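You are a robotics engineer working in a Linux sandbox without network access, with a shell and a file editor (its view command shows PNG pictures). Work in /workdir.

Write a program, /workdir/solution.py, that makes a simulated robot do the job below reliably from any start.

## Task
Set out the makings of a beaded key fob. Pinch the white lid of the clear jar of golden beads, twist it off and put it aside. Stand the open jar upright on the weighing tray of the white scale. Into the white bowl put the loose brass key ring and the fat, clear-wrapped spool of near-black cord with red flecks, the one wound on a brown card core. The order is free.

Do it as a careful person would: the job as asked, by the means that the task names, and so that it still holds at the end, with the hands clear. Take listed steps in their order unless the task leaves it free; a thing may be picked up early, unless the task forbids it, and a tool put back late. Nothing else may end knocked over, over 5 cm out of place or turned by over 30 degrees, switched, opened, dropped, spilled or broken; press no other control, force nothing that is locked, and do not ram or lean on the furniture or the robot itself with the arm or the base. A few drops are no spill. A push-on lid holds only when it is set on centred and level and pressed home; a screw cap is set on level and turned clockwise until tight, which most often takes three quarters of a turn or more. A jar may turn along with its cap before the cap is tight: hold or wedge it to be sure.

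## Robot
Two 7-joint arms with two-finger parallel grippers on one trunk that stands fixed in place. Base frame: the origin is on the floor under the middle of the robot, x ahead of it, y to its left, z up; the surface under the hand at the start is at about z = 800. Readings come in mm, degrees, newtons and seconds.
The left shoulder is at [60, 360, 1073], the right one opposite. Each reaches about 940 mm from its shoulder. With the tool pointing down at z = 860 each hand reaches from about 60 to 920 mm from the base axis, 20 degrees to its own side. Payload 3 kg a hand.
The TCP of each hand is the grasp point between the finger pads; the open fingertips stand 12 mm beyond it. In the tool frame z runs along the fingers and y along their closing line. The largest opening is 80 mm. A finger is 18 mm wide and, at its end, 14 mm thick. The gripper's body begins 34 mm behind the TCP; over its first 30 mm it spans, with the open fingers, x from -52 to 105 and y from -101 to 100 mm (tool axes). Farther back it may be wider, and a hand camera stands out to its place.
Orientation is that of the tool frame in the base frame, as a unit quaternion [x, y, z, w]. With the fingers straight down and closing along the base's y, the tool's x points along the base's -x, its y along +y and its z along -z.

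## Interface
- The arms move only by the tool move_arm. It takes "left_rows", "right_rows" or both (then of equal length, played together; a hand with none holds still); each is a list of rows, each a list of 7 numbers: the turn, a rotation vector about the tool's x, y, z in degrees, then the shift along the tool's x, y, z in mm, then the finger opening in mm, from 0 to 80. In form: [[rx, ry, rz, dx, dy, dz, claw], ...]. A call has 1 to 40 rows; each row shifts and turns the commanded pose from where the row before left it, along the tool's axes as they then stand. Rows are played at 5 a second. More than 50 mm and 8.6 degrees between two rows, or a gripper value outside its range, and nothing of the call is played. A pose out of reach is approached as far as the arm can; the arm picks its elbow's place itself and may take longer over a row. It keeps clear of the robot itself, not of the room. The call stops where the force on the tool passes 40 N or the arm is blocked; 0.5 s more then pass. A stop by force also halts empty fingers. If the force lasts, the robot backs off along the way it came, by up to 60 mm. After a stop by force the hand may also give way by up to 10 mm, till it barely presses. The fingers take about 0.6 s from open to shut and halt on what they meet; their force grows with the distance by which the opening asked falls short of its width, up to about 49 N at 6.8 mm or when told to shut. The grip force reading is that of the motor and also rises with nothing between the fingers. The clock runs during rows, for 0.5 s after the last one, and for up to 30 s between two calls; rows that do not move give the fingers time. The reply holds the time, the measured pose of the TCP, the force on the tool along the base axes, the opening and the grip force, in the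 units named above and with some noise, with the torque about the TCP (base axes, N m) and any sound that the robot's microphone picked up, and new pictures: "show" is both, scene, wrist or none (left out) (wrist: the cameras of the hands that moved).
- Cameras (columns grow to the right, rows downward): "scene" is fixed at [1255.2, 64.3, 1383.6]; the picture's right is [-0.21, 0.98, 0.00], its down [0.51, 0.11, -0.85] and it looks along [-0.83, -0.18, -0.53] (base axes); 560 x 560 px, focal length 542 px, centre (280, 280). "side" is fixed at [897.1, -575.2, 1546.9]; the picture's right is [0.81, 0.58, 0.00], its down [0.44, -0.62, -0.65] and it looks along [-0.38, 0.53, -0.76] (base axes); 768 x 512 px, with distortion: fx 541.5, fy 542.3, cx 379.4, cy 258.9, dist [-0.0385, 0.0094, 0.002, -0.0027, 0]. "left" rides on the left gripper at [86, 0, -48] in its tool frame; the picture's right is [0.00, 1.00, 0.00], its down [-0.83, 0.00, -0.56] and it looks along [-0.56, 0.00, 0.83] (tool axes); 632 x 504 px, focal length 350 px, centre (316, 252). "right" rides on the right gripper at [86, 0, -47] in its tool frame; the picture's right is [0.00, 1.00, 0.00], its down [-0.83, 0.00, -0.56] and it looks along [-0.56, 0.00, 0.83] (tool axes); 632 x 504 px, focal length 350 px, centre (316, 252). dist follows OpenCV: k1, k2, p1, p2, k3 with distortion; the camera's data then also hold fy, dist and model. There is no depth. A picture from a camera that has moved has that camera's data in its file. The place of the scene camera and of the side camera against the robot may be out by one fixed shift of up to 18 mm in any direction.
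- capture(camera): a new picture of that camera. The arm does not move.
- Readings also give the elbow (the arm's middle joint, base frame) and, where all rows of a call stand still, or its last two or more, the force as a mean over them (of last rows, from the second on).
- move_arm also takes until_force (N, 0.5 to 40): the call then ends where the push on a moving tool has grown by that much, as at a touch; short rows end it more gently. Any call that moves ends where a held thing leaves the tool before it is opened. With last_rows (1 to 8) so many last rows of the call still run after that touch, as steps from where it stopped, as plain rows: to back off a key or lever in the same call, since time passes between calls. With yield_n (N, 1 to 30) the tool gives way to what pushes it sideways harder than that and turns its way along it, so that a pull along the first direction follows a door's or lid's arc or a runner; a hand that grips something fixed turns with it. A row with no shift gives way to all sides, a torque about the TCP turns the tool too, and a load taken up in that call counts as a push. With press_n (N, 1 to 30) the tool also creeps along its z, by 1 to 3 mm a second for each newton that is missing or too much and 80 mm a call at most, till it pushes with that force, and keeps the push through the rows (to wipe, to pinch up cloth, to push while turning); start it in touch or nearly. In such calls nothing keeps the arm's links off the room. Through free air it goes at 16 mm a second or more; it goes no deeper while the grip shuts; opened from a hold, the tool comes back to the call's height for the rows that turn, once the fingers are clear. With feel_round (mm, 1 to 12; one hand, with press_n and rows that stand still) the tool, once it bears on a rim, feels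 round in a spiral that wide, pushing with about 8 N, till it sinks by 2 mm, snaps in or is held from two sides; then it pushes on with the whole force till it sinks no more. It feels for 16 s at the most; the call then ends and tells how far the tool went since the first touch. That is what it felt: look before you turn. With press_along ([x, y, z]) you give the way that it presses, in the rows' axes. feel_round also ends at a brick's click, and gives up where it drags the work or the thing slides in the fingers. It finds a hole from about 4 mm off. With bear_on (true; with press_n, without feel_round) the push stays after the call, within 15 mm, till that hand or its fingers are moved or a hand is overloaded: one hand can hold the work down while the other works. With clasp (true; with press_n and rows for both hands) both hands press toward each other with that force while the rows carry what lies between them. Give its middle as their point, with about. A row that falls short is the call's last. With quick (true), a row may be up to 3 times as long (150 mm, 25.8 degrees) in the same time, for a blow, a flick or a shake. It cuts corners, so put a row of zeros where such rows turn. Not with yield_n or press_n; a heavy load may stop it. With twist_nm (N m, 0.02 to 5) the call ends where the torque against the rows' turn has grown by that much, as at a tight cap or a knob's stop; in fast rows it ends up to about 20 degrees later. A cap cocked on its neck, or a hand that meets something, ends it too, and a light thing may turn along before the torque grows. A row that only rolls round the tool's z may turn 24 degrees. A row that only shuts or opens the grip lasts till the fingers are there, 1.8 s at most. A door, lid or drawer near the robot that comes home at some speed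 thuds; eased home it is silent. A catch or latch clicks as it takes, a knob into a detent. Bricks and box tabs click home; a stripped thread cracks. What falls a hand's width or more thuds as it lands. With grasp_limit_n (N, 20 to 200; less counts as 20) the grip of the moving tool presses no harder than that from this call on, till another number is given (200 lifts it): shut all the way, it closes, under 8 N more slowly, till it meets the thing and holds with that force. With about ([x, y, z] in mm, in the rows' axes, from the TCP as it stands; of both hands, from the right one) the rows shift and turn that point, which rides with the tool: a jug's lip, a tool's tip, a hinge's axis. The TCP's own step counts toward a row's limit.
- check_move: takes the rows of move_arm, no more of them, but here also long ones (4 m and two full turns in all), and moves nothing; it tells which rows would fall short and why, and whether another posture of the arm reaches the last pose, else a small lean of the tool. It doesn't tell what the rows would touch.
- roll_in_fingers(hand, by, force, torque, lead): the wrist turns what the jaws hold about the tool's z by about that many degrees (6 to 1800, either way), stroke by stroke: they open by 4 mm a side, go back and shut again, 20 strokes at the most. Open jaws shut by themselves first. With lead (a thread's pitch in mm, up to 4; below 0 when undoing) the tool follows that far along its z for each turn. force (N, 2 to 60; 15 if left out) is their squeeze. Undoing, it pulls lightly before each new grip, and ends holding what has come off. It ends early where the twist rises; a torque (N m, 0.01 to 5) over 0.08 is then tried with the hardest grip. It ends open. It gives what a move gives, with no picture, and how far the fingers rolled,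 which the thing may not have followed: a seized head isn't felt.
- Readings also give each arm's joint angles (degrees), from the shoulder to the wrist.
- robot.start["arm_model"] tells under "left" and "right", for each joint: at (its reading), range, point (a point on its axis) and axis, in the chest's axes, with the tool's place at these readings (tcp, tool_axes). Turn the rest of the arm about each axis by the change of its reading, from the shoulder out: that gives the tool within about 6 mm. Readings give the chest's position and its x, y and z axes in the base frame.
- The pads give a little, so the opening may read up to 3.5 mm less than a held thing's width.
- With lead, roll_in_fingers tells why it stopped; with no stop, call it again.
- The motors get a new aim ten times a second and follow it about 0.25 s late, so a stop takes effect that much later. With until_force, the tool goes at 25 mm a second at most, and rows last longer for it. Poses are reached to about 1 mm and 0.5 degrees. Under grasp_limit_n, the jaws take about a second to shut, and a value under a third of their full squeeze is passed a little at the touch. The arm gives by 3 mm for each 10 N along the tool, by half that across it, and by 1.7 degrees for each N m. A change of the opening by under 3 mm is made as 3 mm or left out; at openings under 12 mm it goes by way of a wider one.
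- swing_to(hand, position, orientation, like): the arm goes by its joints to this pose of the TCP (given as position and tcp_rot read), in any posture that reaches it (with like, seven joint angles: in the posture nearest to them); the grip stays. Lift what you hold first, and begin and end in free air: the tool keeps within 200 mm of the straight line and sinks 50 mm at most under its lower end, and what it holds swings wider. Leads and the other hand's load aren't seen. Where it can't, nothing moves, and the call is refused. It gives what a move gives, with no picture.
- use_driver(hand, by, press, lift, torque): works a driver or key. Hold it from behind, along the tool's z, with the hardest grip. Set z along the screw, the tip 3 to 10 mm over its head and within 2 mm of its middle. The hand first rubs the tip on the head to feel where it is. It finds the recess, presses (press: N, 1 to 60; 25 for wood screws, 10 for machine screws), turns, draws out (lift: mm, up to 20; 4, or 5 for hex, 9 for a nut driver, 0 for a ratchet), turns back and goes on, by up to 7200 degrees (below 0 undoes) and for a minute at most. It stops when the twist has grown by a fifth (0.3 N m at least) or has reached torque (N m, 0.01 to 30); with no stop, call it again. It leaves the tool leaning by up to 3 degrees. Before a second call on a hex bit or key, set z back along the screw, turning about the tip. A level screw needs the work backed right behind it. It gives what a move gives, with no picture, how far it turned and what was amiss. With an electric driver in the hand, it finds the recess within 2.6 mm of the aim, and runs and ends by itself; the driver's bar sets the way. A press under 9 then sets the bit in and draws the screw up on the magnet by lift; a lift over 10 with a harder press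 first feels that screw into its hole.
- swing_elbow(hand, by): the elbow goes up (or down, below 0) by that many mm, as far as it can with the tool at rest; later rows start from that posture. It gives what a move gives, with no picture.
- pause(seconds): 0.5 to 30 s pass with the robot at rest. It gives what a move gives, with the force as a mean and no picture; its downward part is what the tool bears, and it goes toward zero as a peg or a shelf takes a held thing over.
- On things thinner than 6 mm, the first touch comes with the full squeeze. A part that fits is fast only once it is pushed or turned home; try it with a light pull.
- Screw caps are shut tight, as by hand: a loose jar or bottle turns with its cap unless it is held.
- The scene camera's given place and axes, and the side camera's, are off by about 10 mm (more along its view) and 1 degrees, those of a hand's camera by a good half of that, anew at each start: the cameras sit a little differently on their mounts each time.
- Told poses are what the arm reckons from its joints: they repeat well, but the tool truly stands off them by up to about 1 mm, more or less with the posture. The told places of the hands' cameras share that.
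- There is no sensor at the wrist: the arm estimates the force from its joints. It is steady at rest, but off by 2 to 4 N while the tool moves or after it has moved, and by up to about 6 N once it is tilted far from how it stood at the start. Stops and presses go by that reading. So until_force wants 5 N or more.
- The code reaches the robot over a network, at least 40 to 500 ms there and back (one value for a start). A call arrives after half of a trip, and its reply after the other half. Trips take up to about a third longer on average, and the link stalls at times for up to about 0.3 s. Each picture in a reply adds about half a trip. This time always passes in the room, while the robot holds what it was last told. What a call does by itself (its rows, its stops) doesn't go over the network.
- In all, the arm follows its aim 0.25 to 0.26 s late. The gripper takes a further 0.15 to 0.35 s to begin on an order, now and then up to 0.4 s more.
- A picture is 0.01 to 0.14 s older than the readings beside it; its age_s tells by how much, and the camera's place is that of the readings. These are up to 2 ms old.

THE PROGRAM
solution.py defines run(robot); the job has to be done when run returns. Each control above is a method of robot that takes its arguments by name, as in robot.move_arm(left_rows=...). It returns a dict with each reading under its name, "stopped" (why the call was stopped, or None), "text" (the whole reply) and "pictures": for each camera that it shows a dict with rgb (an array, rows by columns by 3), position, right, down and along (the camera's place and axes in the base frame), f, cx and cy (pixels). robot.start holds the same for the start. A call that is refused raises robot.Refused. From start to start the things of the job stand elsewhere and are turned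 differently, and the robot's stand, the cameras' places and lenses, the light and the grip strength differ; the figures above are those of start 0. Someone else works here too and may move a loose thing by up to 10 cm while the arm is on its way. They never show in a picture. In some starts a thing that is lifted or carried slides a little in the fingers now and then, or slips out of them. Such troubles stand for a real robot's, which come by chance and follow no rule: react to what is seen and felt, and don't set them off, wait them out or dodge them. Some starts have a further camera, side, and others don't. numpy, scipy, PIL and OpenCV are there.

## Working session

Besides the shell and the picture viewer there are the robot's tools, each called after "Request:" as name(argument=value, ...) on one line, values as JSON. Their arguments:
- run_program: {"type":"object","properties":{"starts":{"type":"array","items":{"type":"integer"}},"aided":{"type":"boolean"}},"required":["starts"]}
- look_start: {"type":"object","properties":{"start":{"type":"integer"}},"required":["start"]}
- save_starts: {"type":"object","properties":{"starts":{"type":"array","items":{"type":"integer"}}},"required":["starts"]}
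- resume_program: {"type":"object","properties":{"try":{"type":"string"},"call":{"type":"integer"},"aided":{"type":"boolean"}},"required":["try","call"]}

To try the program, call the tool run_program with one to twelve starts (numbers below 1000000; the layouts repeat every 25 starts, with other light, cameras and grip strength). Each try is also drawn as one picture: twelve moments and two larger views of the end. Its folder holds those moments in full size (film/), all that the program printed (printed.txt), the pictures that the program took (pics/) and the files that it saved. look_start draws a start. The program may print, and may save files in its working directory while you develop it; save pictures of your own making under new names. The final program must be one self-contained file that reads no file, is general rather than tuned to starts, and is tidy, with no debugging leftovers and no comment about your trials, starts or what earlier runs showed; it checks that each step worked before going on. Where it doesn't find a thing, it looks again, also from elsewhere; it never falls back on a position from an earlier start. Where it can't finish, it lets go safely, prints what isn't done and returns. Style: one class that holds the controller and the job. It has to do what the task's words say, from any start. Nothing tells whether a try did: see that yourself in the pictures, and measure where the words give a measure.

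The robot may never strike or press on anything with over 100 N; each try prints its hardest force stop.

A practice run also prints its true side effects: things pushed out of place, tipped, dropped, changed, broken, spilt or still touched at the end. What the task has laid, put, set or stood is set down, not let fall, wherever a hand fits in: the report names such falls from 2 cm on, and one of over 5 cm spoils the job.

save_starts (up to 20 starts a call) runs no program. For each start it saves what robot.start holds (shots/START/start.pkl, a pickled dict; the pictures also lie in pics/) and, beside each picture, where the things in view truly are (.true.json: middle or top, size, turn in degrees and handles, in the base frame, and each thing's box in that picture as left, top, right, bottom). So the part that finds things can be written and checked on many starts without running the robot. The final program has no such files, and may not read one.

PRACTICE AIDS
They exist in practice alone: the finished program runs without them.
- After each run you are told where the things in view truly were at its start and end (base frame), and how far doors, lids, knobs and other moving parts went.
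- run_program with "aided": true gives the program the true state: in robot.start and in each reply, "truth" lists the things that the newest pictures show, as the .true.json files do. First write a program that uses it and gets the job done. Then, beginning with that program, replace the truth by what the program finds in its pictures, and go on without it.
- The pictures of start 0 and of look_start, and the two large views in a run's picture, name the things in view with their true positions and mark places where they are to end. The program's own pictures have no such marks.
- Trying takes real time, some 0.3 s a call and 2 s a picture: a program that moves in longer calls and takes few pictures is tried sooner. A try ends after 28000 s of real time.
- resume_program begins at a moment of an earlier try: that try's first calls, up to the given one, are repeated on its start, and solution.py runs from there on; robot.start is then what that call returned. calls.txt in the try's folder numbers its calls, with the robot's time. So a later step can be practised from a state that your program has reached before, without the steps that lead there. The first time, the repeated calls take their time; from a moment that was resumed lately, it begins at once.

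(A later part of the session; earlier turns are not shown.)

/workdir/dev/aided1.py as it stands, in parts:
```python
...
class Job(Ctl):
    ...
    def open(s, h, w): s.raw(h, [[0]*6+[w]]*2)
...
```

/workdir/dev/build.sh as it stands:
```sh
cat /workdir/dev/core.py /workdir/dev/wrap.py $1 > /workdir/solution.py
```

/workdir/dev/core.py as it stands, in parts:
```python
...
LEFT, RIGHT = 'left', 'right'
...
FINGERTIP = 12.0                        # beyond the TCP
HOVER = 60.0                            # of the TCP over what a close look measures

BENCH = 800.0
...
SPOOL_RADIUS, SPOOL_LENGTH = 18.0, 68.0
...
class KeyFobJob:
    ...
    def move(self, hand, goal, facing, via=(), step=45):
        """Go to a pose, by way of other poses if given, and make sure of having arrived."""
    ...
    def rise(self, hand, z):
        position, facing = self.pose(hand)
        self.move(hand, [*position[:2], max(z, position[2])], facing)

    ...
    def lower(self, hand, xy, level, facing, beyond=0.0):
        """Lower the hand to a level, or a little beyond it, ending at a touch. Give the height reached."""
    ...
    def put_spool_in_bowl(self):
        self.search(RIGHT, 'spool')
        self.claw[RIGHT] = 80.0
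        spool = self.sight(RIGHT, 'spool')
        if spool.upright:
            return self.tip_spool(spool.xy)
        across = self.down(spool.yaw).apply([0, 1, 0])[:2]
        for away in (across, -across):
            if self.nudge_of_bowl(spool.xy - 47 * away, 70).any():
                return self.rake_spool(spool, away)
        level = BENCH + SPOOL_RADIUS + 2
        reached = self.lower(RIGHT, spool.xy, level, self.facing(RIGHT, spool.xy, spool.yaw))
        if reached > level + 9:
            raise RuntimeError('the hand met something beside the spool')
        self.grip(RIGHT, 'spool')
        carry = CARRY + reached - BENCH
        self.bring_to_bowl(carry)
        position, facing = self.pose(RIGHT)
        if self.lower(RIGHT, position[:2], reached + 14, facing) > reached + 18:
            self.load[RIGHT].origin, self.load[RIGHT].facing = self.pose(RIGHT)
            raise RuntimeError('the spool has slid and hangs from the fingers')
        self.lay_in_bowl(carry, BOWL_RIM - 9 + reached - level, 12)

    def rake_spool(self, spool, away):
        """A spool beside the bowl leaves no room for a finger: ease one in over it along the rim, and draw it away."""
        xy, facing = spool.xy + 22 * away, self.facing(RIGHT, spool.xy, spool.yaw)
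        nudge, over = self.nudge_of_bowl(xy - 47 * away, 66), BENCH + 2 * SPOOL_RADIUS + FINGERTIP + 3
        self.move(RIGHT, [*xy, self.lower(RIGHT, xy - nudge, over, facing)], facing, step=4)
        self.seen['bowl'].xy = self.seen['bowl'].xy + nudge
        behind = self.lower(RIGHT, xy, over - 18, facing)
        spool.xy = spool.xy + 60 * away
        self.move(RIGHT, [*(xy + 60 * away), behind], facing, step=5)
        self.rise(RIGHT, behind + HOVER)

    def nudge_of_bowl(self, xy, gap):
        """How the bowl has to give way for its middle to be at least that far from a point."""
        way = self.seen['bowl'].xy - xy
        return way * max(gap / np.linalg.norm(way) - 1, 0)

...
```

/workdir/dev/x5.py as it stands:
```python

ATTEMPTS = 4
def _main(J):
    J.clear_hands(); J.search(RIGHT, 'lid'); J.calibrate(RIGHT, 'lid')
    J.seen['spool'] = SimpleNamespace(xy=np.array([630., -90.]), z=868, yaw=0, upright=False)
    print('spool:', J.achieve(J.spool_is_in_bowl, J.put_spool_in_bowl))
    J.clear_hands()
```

```bash
cd /workdir; cat runs/048_start179/log.txt | sed -n 18,70p | sed 's/ J \[.*//' | cut -c1-170; ls runs/047_start179/film runs/047_start179/pics | head -60
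```

```text
#13 273.2 r search.travel.move 7 [521.0, -230.5, 1130.1] [0, 0, 0] F [0.1, -0.4, -0.4] o 79.8 0.1 
#14 look r
      spot ['right', 'bowl'] -> {'xy': [619.96, -13.53], 'z': 846.0, 'yaw': 0.0} 
#15 276.1 r sight.travel.move 8 [618.7, -13.4, 903.7] [0, 0, 0] F [-0.3, 1.1, 0.9] o 79.8 0.1 
#16 look r
      spot ['right', 'bowl'] -> {'xy': [622.9, -13.41], 'z': 846.0, 'yaw': 0.0} 
      bowl_contents [] -> (True, False) 
#17 278.4 r search.travel.move 6 [519.4, -20.2, 1129.8] [0, 0, 0] F [0.1, -0.4, 0.6] o 79.8 0.1 
#18 look r
      spot ['right', 'spool'] -> {'xy': [621.87, -82.25], 'z': 868.0, 'yaw': 0.0, 'upright': True} 
#19 280.8 r sight.travel.move 6 [621.7, -83.4, 927.5] [0, 0, 0] F [0.0, 0.4, -0.5] o 79.8 0.1 
#20 look r
      spot ['right', 'spool'] -> {'xy': [624.9, -87.55], 'z': 868.0, 'yaw': -5.0, 'upright': False, 'merit': 1.79} 
#21 282.4 r rake_spool.lower.move 1 [623.6, -126.5, 927.6] [0, 0, -5] F [0.2, 0.3, -0.1] o 79.8 0.0 
#22 286.5 r put_spool_in_bowl.rake_spool.lower 17 [625.3, -126.0, 851.6] [0, 0, -5] F [-0.6, -0.5, 0.0] o 79.8 0.1 
#23 288.2 r put_spool_in_bowl.rake_spool.move 5 [622.5, -108.9, 851.2] [0, 0, -5] F [0.5, -1.0, -1.5] o 79.8 0.0 
#24 290.0 r put_spool_in_bowl.rake_spool.lower 6 [623.1, -110.3, 833.2] [0, 0, -5] F [-0.4, -2.7, 2.9] o 79.5 0.1 
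#25 293.1 r put_spool_in_bowl.rake_spool.move 12 [618.4, -168.7, 833.4] [0, 0, -5] F [-1.1, 0.0, -0.4] o 79.8 0.0 
#26 294.2 r rake_spool.rise.move 2 [617.8, -168.3, 893.1] [0, 0, -5] F [1.0, -0.3, -1.0] o 79.8 0.0 
#27 296.1 r sight.travel.move 6 [621.1, 3.9, 905.5] [0, 0, 0] F [1.4, 0.4, 0.6] o 79.8 0.0 
#28 look r
      spot ['right', 'bowl'] -> {'xy': [624.41, 6.24], 'z': 846.0, 'yaw': 0.0} 
      bowl_contents [] -> (True, False) 
#29 299.0 r search.travel.move 9 [520.5, -230.0, 1128.4] [0, 0, 0] F [-0.8, 1.4, -1.5] o 79.8 0.0 
#30 look r
      spot ['right', 'spool'] -> {'xy': [616.0, -146.0], 'z': 868.0, 'yaw': 0.0, 'upright': False, 'merit': 2.12} 
#31 301.4 r sight.travel.move 6 [615.5, -146.9, 928.7] [0, 0, 0] F [-0.9, 0.5, 0.9] o 79.8 0.0 
#32 look r
      spot ['right', 'spool'] -> {'xy': [618.03, -147.3], 'z': 868.0, 'yaw': -5.0, 'upright': False, 'merit': 2.09} 
#33 302.8 r put_spool_in_bowl.lower.move 1 [618.4, -147.0, 927.7] [0, 0, -5] F [0.2, 0.3, -1.4] o 79.8 0.1 
#34 308.1 r achieve.put_spool_in_bowl.lower 23 [618.3, -147.7, 820.0] [0, 0, -5] F [-1.6, -0.6, 1.0] o 79.8 0.1 
#35 310.0 r put_spool_in_bowl.grip.fingers 2 [619.0, -146.6, 826.4] [1, 0, -5] F [-0.8, -2.5, 13.0] o 35.7 42.7 
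#36 311.3 r bring_to_bowl.rise.move 3 [618.7, -146.4, 871.1] [0, 0, -5] F [0.6, 0.7, -1.4] o 35.7 41.7 
#37 312.1 r bring_to_bowl.rise.move 1 [618.4, -146.1, 878.3] [1, 0, -4] F [-1.2, -1.0, -0.9] o 35.7 42.8 
#38 313.2 r bring_to_bowl.travel.move 2 [620.3, -114.6, 877.2] [0, 0, 0] F [-0.2, 0.5, -0.3] o 35.7 42.3 
#39 316.1 r achieve.put_spool_in_bowl.lower 11 [620.3, -113.9, 835.2] [0, 0, 0] F [0.4, 0.4, -0.5] o 35.7 42.2 
#40 317.2 r lay_in_bowl.rise.move 2 [620.1, -114.3, 877.4] [0, 0, 0] F [0.7, -0.2, -1.1] o 35.7 42.4 
#41 319.7 r put_spool_in_bowl.lay_in_bowl.move 9 [624.1, 6.1, 879.2] [0, 0, 0] F [0.2, 1.1, -0.9] o 35.7 42.3 
#42 look r
      spot ['right', 'bowl'] -> {'xy': [624.39, 6.29], 'z': 846.0, 'yaw': 0.0} 
#43 322.1 r put_spool_in_bowl.lay_in_bowl.lower 24 [624.3, 6.8, 857.1] [0, 0, 0] F [0.0, -0.6, -0.1] o 35.7 42.3 stopped in row 6 (right hand): the force on the tool chan
#44 323.2 r put_spool_in_bowl.lay_in_bowl.lower 20 [624.1, 6.9, 856.6] [0, 0, 0] F [0.7, 1.0, 0.1] o 35.7 42.1 stopped in row 2 (right hand): the force on the tool change
#45 324.1 r put_spool_in_bowl.lay_in_bowl.move 1 [624.1, 5.8, 877.6] [0, 0, 0] F [0.2, 0.0, -1.3] o 35.7 42.3 
#46 327.0 r put_spool_in_bowl.lay_in_bowl.move 10 [624.8, 4.8, 878.0] [0, 0, -56] F [-0.2, 0.1, -0.5] o 35.7 42.1 
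#47 327.9 r put_spool_in_bowl.lay_in_bowl.move 1 [625.0, 3.9, 878.4] [0, 0, -56] F [0.1, 0.5, 0.1] o 35.7 42.3 
#48 328.8 r put_spool_in_bowl.lay_in_bowl.move 1 [625.1, 3.1, 878.7] [0, 1, -56] F [-0.2, 0.2, -0.9] o 35.7 42.2 
#49 330.5 r lay_in_bowl.lower.move 5 [625.1, 6.2, 879.4] [0, 30, -60] F [1.1, -0.2, -0.5] o 35.7 42.0 
#50 332.8 r put_spool_in_bowl.lay_in_bowl.lower 24 [623.9, 6.3, 848.0] [0, 30, -60] F [1.6, -1.0, 0.8] o 35.7 42.1 stopped in row 8 (right hand): the force on the tool ch
#51 334.1 r put_spool_in_bowl.lay_in_bowl.lower 18 [624.1, 6.3, 847.8] [0, 30, -60] F [1.3, -0.7, 1.3] o 35.7 41.6 stopped in row 3 (right hand): the force on the tool ch
#52 335.4 r lay_in_bowl.release.fingers 2 [624.1, 6.2, 847.9] [0, 30, -60] F [0.5, -0.4, -0.1] o 45.0 1.1 
#53 336.5 r lay_in_bowl.rise.move 2 [624.2, 6.6, 906.0] [0, 30, -60] F [0.6, -0.9, 0.3] o 44.7 0.0 
#54 338.9 r sight.travel.move 9 [624.1, 6.7, 905.2] [0, 0, 0] F [-0.5, 0.3, -0.2] o 79.8 0.0 
#55 look r
runs/047_start179/film:
00_216s.png
01_229s.png
02_242s.png
03_255s.png
04_269s.png
05_286s.png
06_286s.png
07_301s.png
08_318s.png
09_335s.png
10_353s.png
11_363s.png

runs/047_start179/pics:
142_right.json
142_right.png
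144_right.json
144_right.png
147_right.json
147_right.png
149_right.json
149_right.png
151_right.json
151_right.png
153_right.json
153_right.png
155_right.json
155_right.png
158_right.json
158_right.png
167_right.json
167_right.png
169_right.json
169_right.png
171_right.json
171_right.png
183_right.json
183_right.png
186_right.json
186_right.png
188_right.json
188_right.png
201_right.json
201_right.png
204_right.json
204_right.png
207_right.json
207_right.png
218_right.json
218_right.png
230_right.json
230_right.png
```

View /workdir/runs/047_start179/film.png

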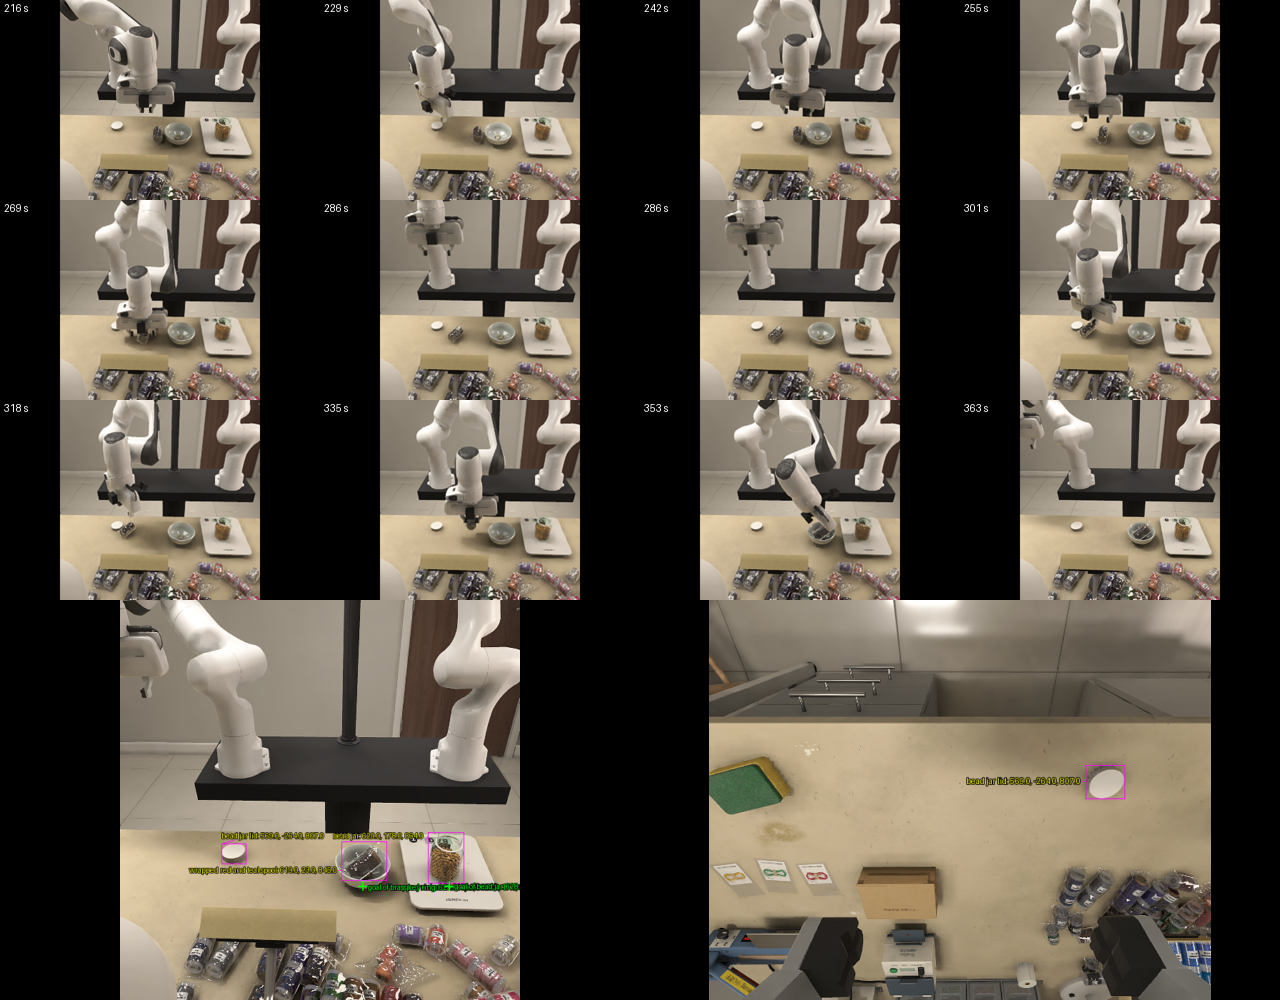

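Request:
resume_program(try="045_start179", call=160)

```text
start 179: the program ran to its end; ended at 416 s after 57 calls; force stops 0; side effects: none; picture: runs/049_start179/film.png
truly, at the start (base frame, mm): bead jar middle [604.0, -166.0, 846.0], turned 13.0 degrees; wrapped red and teal spool middle [661.0, -331.0, 818.0], turned -90.0 degrees; bead bowl top [631.0, 4.0, 807.0], turned 37.0 degrees; brass key ring middle [610.0, -90.0, 802.0], turned -53.0 degrees; bench scale pan top [628.0, 190.0, 818.0], turned -90.0 degrees; bead jar lid middle [604.0, -166.0, 889.0], turned 13.0 degrees; bench scale middle [610.0, 190.0, 809.0], turned -90.0 degrees; bench scale tare button middle [524.0, 135.0, 819.0], slid to -0.0 (shut 0.0, open 2.0); bead bowl middle [631.0, 4.0, 823.0], turned 37.0 degrees; wrapped lilac spool middle [777.0, 92.0, 814.0], turned 174.0 degrees; wrapped coral spool middle [788.0, 136.0, 814.0], turned 72.0 degrees; iceland blue cord spool middle [853.0, -52.0, 922.0], turned -90.0 degrees; sea blue cord spool middle [882.0, -53.0, 956.0], turned -90.0 degrees; wrapped ivory spool middle [804.0, 244.0, 814.0], turned 46.0 degrees; prussian blue cord spool middle [853.0, -82.0, 922.0], turned -90.0 degrees; wave blue cord spool middle [882.0, -82.0, 956.0], turned -90.0 degrees
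truly, at the end (base frame, mm): bead jar middle [629.0, 178.0, 864.0], turned -62.0 degrees; wrapped red and teal spool middle [619.0, -1.0, 836.0], turned -130.0 degrees; bead bowl top [619.0, -13.0, 807.0], turned 53.0 degrees; brass key ring middle [617.0, -20.0, 809.0], turned -111.0 degrees; bench scale pan top [628.0, 190.0, 818.0], turned -90.0 degrees; order card middle [570.0, 620.0, 800.0], turned -94.0 degrees; bead jar lid middle [567.0, -263.0, 807.0], turned 122.0 degrees
truly, parts that move: bench scale tare button slides from 0 (shut) to 2 (open) mm: -0 at the start, -0 to -0 on the way, -0 at the end
spool: True
```

```bash
cd /workdir; d=$(ls -d runs/049*); cat $d/log.txt | sed -n 18,50p | sed 's/ J \[.*//' | cut -c1-170; awk 'length>120' dev/core.py
```

```text
#13 341.1 r search.travel.move 7 [519.0, -229.8, 1129.7] [0, 0, 0] F [0.3, 1.3, -0.8] o 79.5 0.0 
#14 look r
      spot ['right', 'bowl'] -> {'xy': [622.24, -39.99], 'z': 846.0, 'yaw': 0.0} 
#15 343.9 r sight.travel.move 8 [622.2, -41.0, 905.4] [0, 0, 0] F [-0.5, -0.2, 0.1] o 79.5 0.1 
#16 look r
      spot ['right', 'bowl'] -> {'xy': [625.12, -40.14], 'z': 846.0, 'yaw': 0.0} 
      bowl_contents [] -> (True, False) 
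#17 346.6 r search.travel.move 7 [519.9, -19.6, 1130.3] [0, 0, 0] F [0.1, 0.2, -0.1] o 79.5 0.0 
#18 look r
      spot ['right', 'spool'] -> {'xy': [626.22, -105.87], 'z': 868.0, 'yaw': 0.0, 'upright': True} 
#19 349.6 r sight.travel.move 6 [625.8, -104.8, 927.1] [0, 0, 0] F [-0.6, 1.2, 0.2] o 79.5 0.1 
#20 look r
      spot ['right', 'spool'] -> {'xy': [628.25, -113.17], 'z': 868.0, 'yaw': -5.0, 'upright': False, 'merit': 1.78} 
#21 351.3 r rake_spool.lower.move 2 [628.0, -153.2, 927.1] [0, 0, -5] F [-1.0, 0.6, -0.5] o 79.5 0.0 
#22 355.4 r put_spool_in_bowl.rake_spool.lower 17 [628.2, -151.7, 851.0] [0, 0, -5] F [-0.5, 0.3, 0.6] o 79.5 0.0 
#23 357.0 r put_spool_in_bowl.rake_spool.move 5 [626.9, -135.3, 851.1] [0, 0, -5] F [-1.0, -0.2, 0.4] o 79.5 0.0 
#24 358.9 r put_spool_in_bowl.rake_spool.lower 6 [625.5, -134.8, 833.2] [0, 0, -5] F [0.7, 0.2, 1.1] o 79.5 0.1 
#25 362.3 r put_spool_in_bowl.rake_spool.move 13 [622.4, -194.6, 832.9] [0, 0, -5] F [0.6, 0.8, -0.1] o 79.5 0.0 
#26 363.4 r rake_spool.rise.move 2 [621.6, -194.9, 892.2] [0, 0, -5] F [-0.6, 0.4, -1.9] o 79.5 0.1 
#27 365.4 r sight.travel.move 6 [623.4, -21.9, 907.0] [0, 0, 0] F [0.2, -0.9, -0.8] o 79.5 0.0 
#28 look r
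      spot ['right', 'bowl'] -> {'xy': [626.12, -18.63], 'z': 846.0, 'yaw': 0.0} 
      bowl_contents [] -> (True, False) 
#29 368.3 r search.travel.move 8 [519.4, -230.4, 1128.4] [0, 0, 0] F [-0.6, -0.6, -0.9] o 79.5 0.0 
#30 look r
      spot ['right', 'spool'] -> {'xy': [622.12, -174.61], 'z': 868.0, 'yaw': -10.0, 'upright': False, 'merit': 2.11} 
#31 371.4 r sight.travel.move 6 [621.9, -176.5, 928.2] [0, 0, -10] F [0.0, 0.2, 0.7] o 79.5 0.1 
#32 look r
      spot ['right', 'spool'] -> {'xy': [622.15, -175.91], 'z': 868.0, 'yaw': -5.0, 'upright': False, 'merit': 1.97} 
#33 372.8 r put_spool_in_bowl.lower.move 1 [622.1, -175.4, 928.1] [0, 0, -5] F [0.8, 0.6, -1.1] o 79.5 0.1 
#34 378.2 r achieve.put_spool_in_bowl.lower 24 [622.7, -175.8, 818.8] [0, 0, -5] F [0.4, 1.2, -1.1] o 79.5 0.0 
#35 380.6 r put_spool_in_bowl.grip.fingers 2 [624.1, -174.4, 826.5] [1, -1, -5] F [-1.0, -2.5, 14.6] o 35.7 42.2 
#36 382.7 r bring_to_bowl.rise.move 3 [623.6, -174.2, 869.0] [0, 0, -5] F [-0.5, 0.8, 0.4] o 35.7 42.5 
```

```bash
cd /workdir; python3 - <<'E'
s=open('dev/core.py').read()
a=s.index("    def rake_spool(self, spool, away):"); b=s.index("    def nudge_of_bowl(self, xy, gap):")
s=s[:a]+'''    def rake_spool(self, spool, away):
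        """A spool beside the bowl leaves no room for a finger: ease one in against the rim and draw the spool away."""
        xy, facing = spool.xy + 22 * away, self.facing(RIGHT, spool.xy, spool.yaw)
        nudge, over = self.nudge_of_bowl(xy - OPEN_FINGER * away, 66), BENCH + 2 * SPOOL_RADIUS + FINGERTIP + 3
        if self.lower(RIGHT, xy - nudge, over, facing) > over + 4:
            raise RuntimeError('a finger came down on the bowl')
        self.move(RIGHT, [*xy, over], facing, step=4)
        behind = self.lower(RIGHT, xy, over - SPOOL_RADIUS, facing)
        self.move(RIGHT, [*(xy + 60 * away), behind], facing, step=5)
        self.seen['bowl'].xy, spool.xy = self.seen['bowl'].xy + nudge, spool.xy + 60 * away
        self.rise(RIGHT, behind + HOVER)

'''+s[b:]
s=s.replace("spool.xy - 47 * away, 70","spool.xy - OPEN_FINGER * away, 70")
s=s.replace('''HOVER = 60.0 ''','''OPEN_FINGER = 47.0                      # from the TCP to the middle of a finger of the open hand
HOVER = 60.0 ''')
open('dev/core.py','w').write(s)
E
awk 'length>120' dev/core.py; sh dev/build.sh /workdir/dev/x5.py; diff dev/core_v42.py dev/core.py
```

```text
17a18
> OPEN_FINGER = 47.0                      # from the TCP to the middle of a finger of the open hand
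737,738c738
<         bowl, facing = self.seen['bowl'], self.facing(RIGHT, xy, yaw)
<         nudge = (bowl.xy - xy) * max(64 / np.linalg.norm(bowl.xy - xy) - 1, 0)
---
>         bowl, facing, nudge = self.seen['bowl'], self.facing(RIGHT, xy, yaw), self.nudge_of_bowl(xy, 64)
758a759,762
>         across = self.down(spool.yaw).apply([0, 1, 0])[:2]
>         for away in (across, -across):
>             if self.nudge_of_bowl(spool.xy - OPEN_FINGER * away, 70).any():
>                 return self.rake_spool(spool, away)
770a775,791
> 
>     def rake_spool(self, spool, away):
>         """A spool beside the bowl leaves no room for a finger: ease one in against the rim and draw the spool away."""
>         xy, facing = spool.xy + 22 * away, self.facing(RIGHT, spool.xy, spool.yaw)
>         nudge, over = self.nudge_of_bowl(xy - OPEN_FINGER * away, 66), BENCH + 2 * SPOOL_RADIUS + FINGERTIP + 3
>         if self.lower(RIGHT, xy - nudge, over, facing) > over + 4:
>             raise RuntimeError('a finger came down on the bowl')
>         self.move(RIGHT, [*xy, over], facing, step=4)
>         behind = self.lower(RIGHT, xy, over - SPOOL_RADIUS, facing)
>         self.move(RIGHT, [*(xy + 60 * away), behind], facing, step=5)
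>         self.seen['bowl'].xy, spool.xy = self.seen['bowl'].xy + nudge, spool.xy + 60 * away
>         self.rise(RIGHT, behind + HOVER)
> 
>     def nudge_of_bowl(self, xy, gap):
>         """How the bowl has to give way for its middle to be at least that far from a point."""
>         way = self.seen['bowl'].xy - xy
>         return way * max(gap / np.linalg.norm(way) - 1, 0)
```

Request:
resume_program(try="045_start179", call=124)

```text
start 179: the program ran to its end; ended at 370 s after 70 calls; force stops 0; side effects: none; picture: runs/050_start179/film.png
truly, at the start (base frame, mm): bead jar middle [604.0, -166.0, 846.0], turned 13.0 degrees; wrapped red and teal spool middle [661.0, -331.0, 818.0], turned -90.0 degrees; bead bowl top [631.0, 4.0, 807.0], turned 37.0 degrees; brass key ring middle [610.0, -90.0, 802.0], turned -53.0 degrees; bench scale pan top [628.0, 190.0, 818.0], turned -90.0 degrees; bead jar lid middle [604.0, -166.0, 889.0], turned 13.0 degrees; bench scale middle [610.0, 190.0, 809.0], turned -90.0 degrees; bench scale tare button middle [524.0, 135.0, 819.0], slid to -0.0 (shut 0.0, open 2.0); bead bowl middle [631.0, 4.0, 823.0], turned 37.0 degrees; wrapped lilac spool middle [777.0, 92.0, 814.0], turned 174.0 degrees; wrapped coral spool middle [788.0, 136.0, 814.0], turned 72.0 degrees; iceland blue cord spool middle [853.0, -52.0, 922.0], turned -90.0 degrees; sea blue cord spool middle [882.0, -53.0, 956.0], turned -90.0 degrees; wrapped ivory spool middle [804.0, 244.0, 814.0], turned 46.0 degrees; prussian blue cord spool middle [853.0, -82.0, 922.0], turned -90.0 degrees; wave blue cord spool middle [882.0, -82.0, 956.0], turned -90.0 degrees
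truly, at the end (base frame, mm): bead jar middle [629.0, 178.0, 864.0], turned -62.0 degrees; wrapped red and teal spool middle [609.0, 19.0, 831.0], turned -103.0 degrees; bead bowl top [622.0, 4.0, 807.0], turned 47.0 degrees; brass key ring middle [618.0, -11.0, 809.0], turned -121.0 degrees; bench scale pan top [628.0, 190.0, 818.0], turned -90.0 degrees; order card middle [570.0, 620.0, 800.0], turned -94.0 degrees; bead jar lid middle [567.0, -263.0, 807.0], turned 122.0 degrees
truly, parts that move: bench scale tare button slides from 0 (shut) to 2 (open) mm: -0 at the start, -0 to -0 on the way, -0 at the end
spool: True
```

```bash
cd /workdir; cp dev/core.py dev/core_v51.py; cp dev/core.py solution.py; python3 -c "import solution"; rm -rf __pycache__; grep -n "open(\|pickle\|truth" solution.py; wc -l solution.py
```

```text
876 solution.py
```

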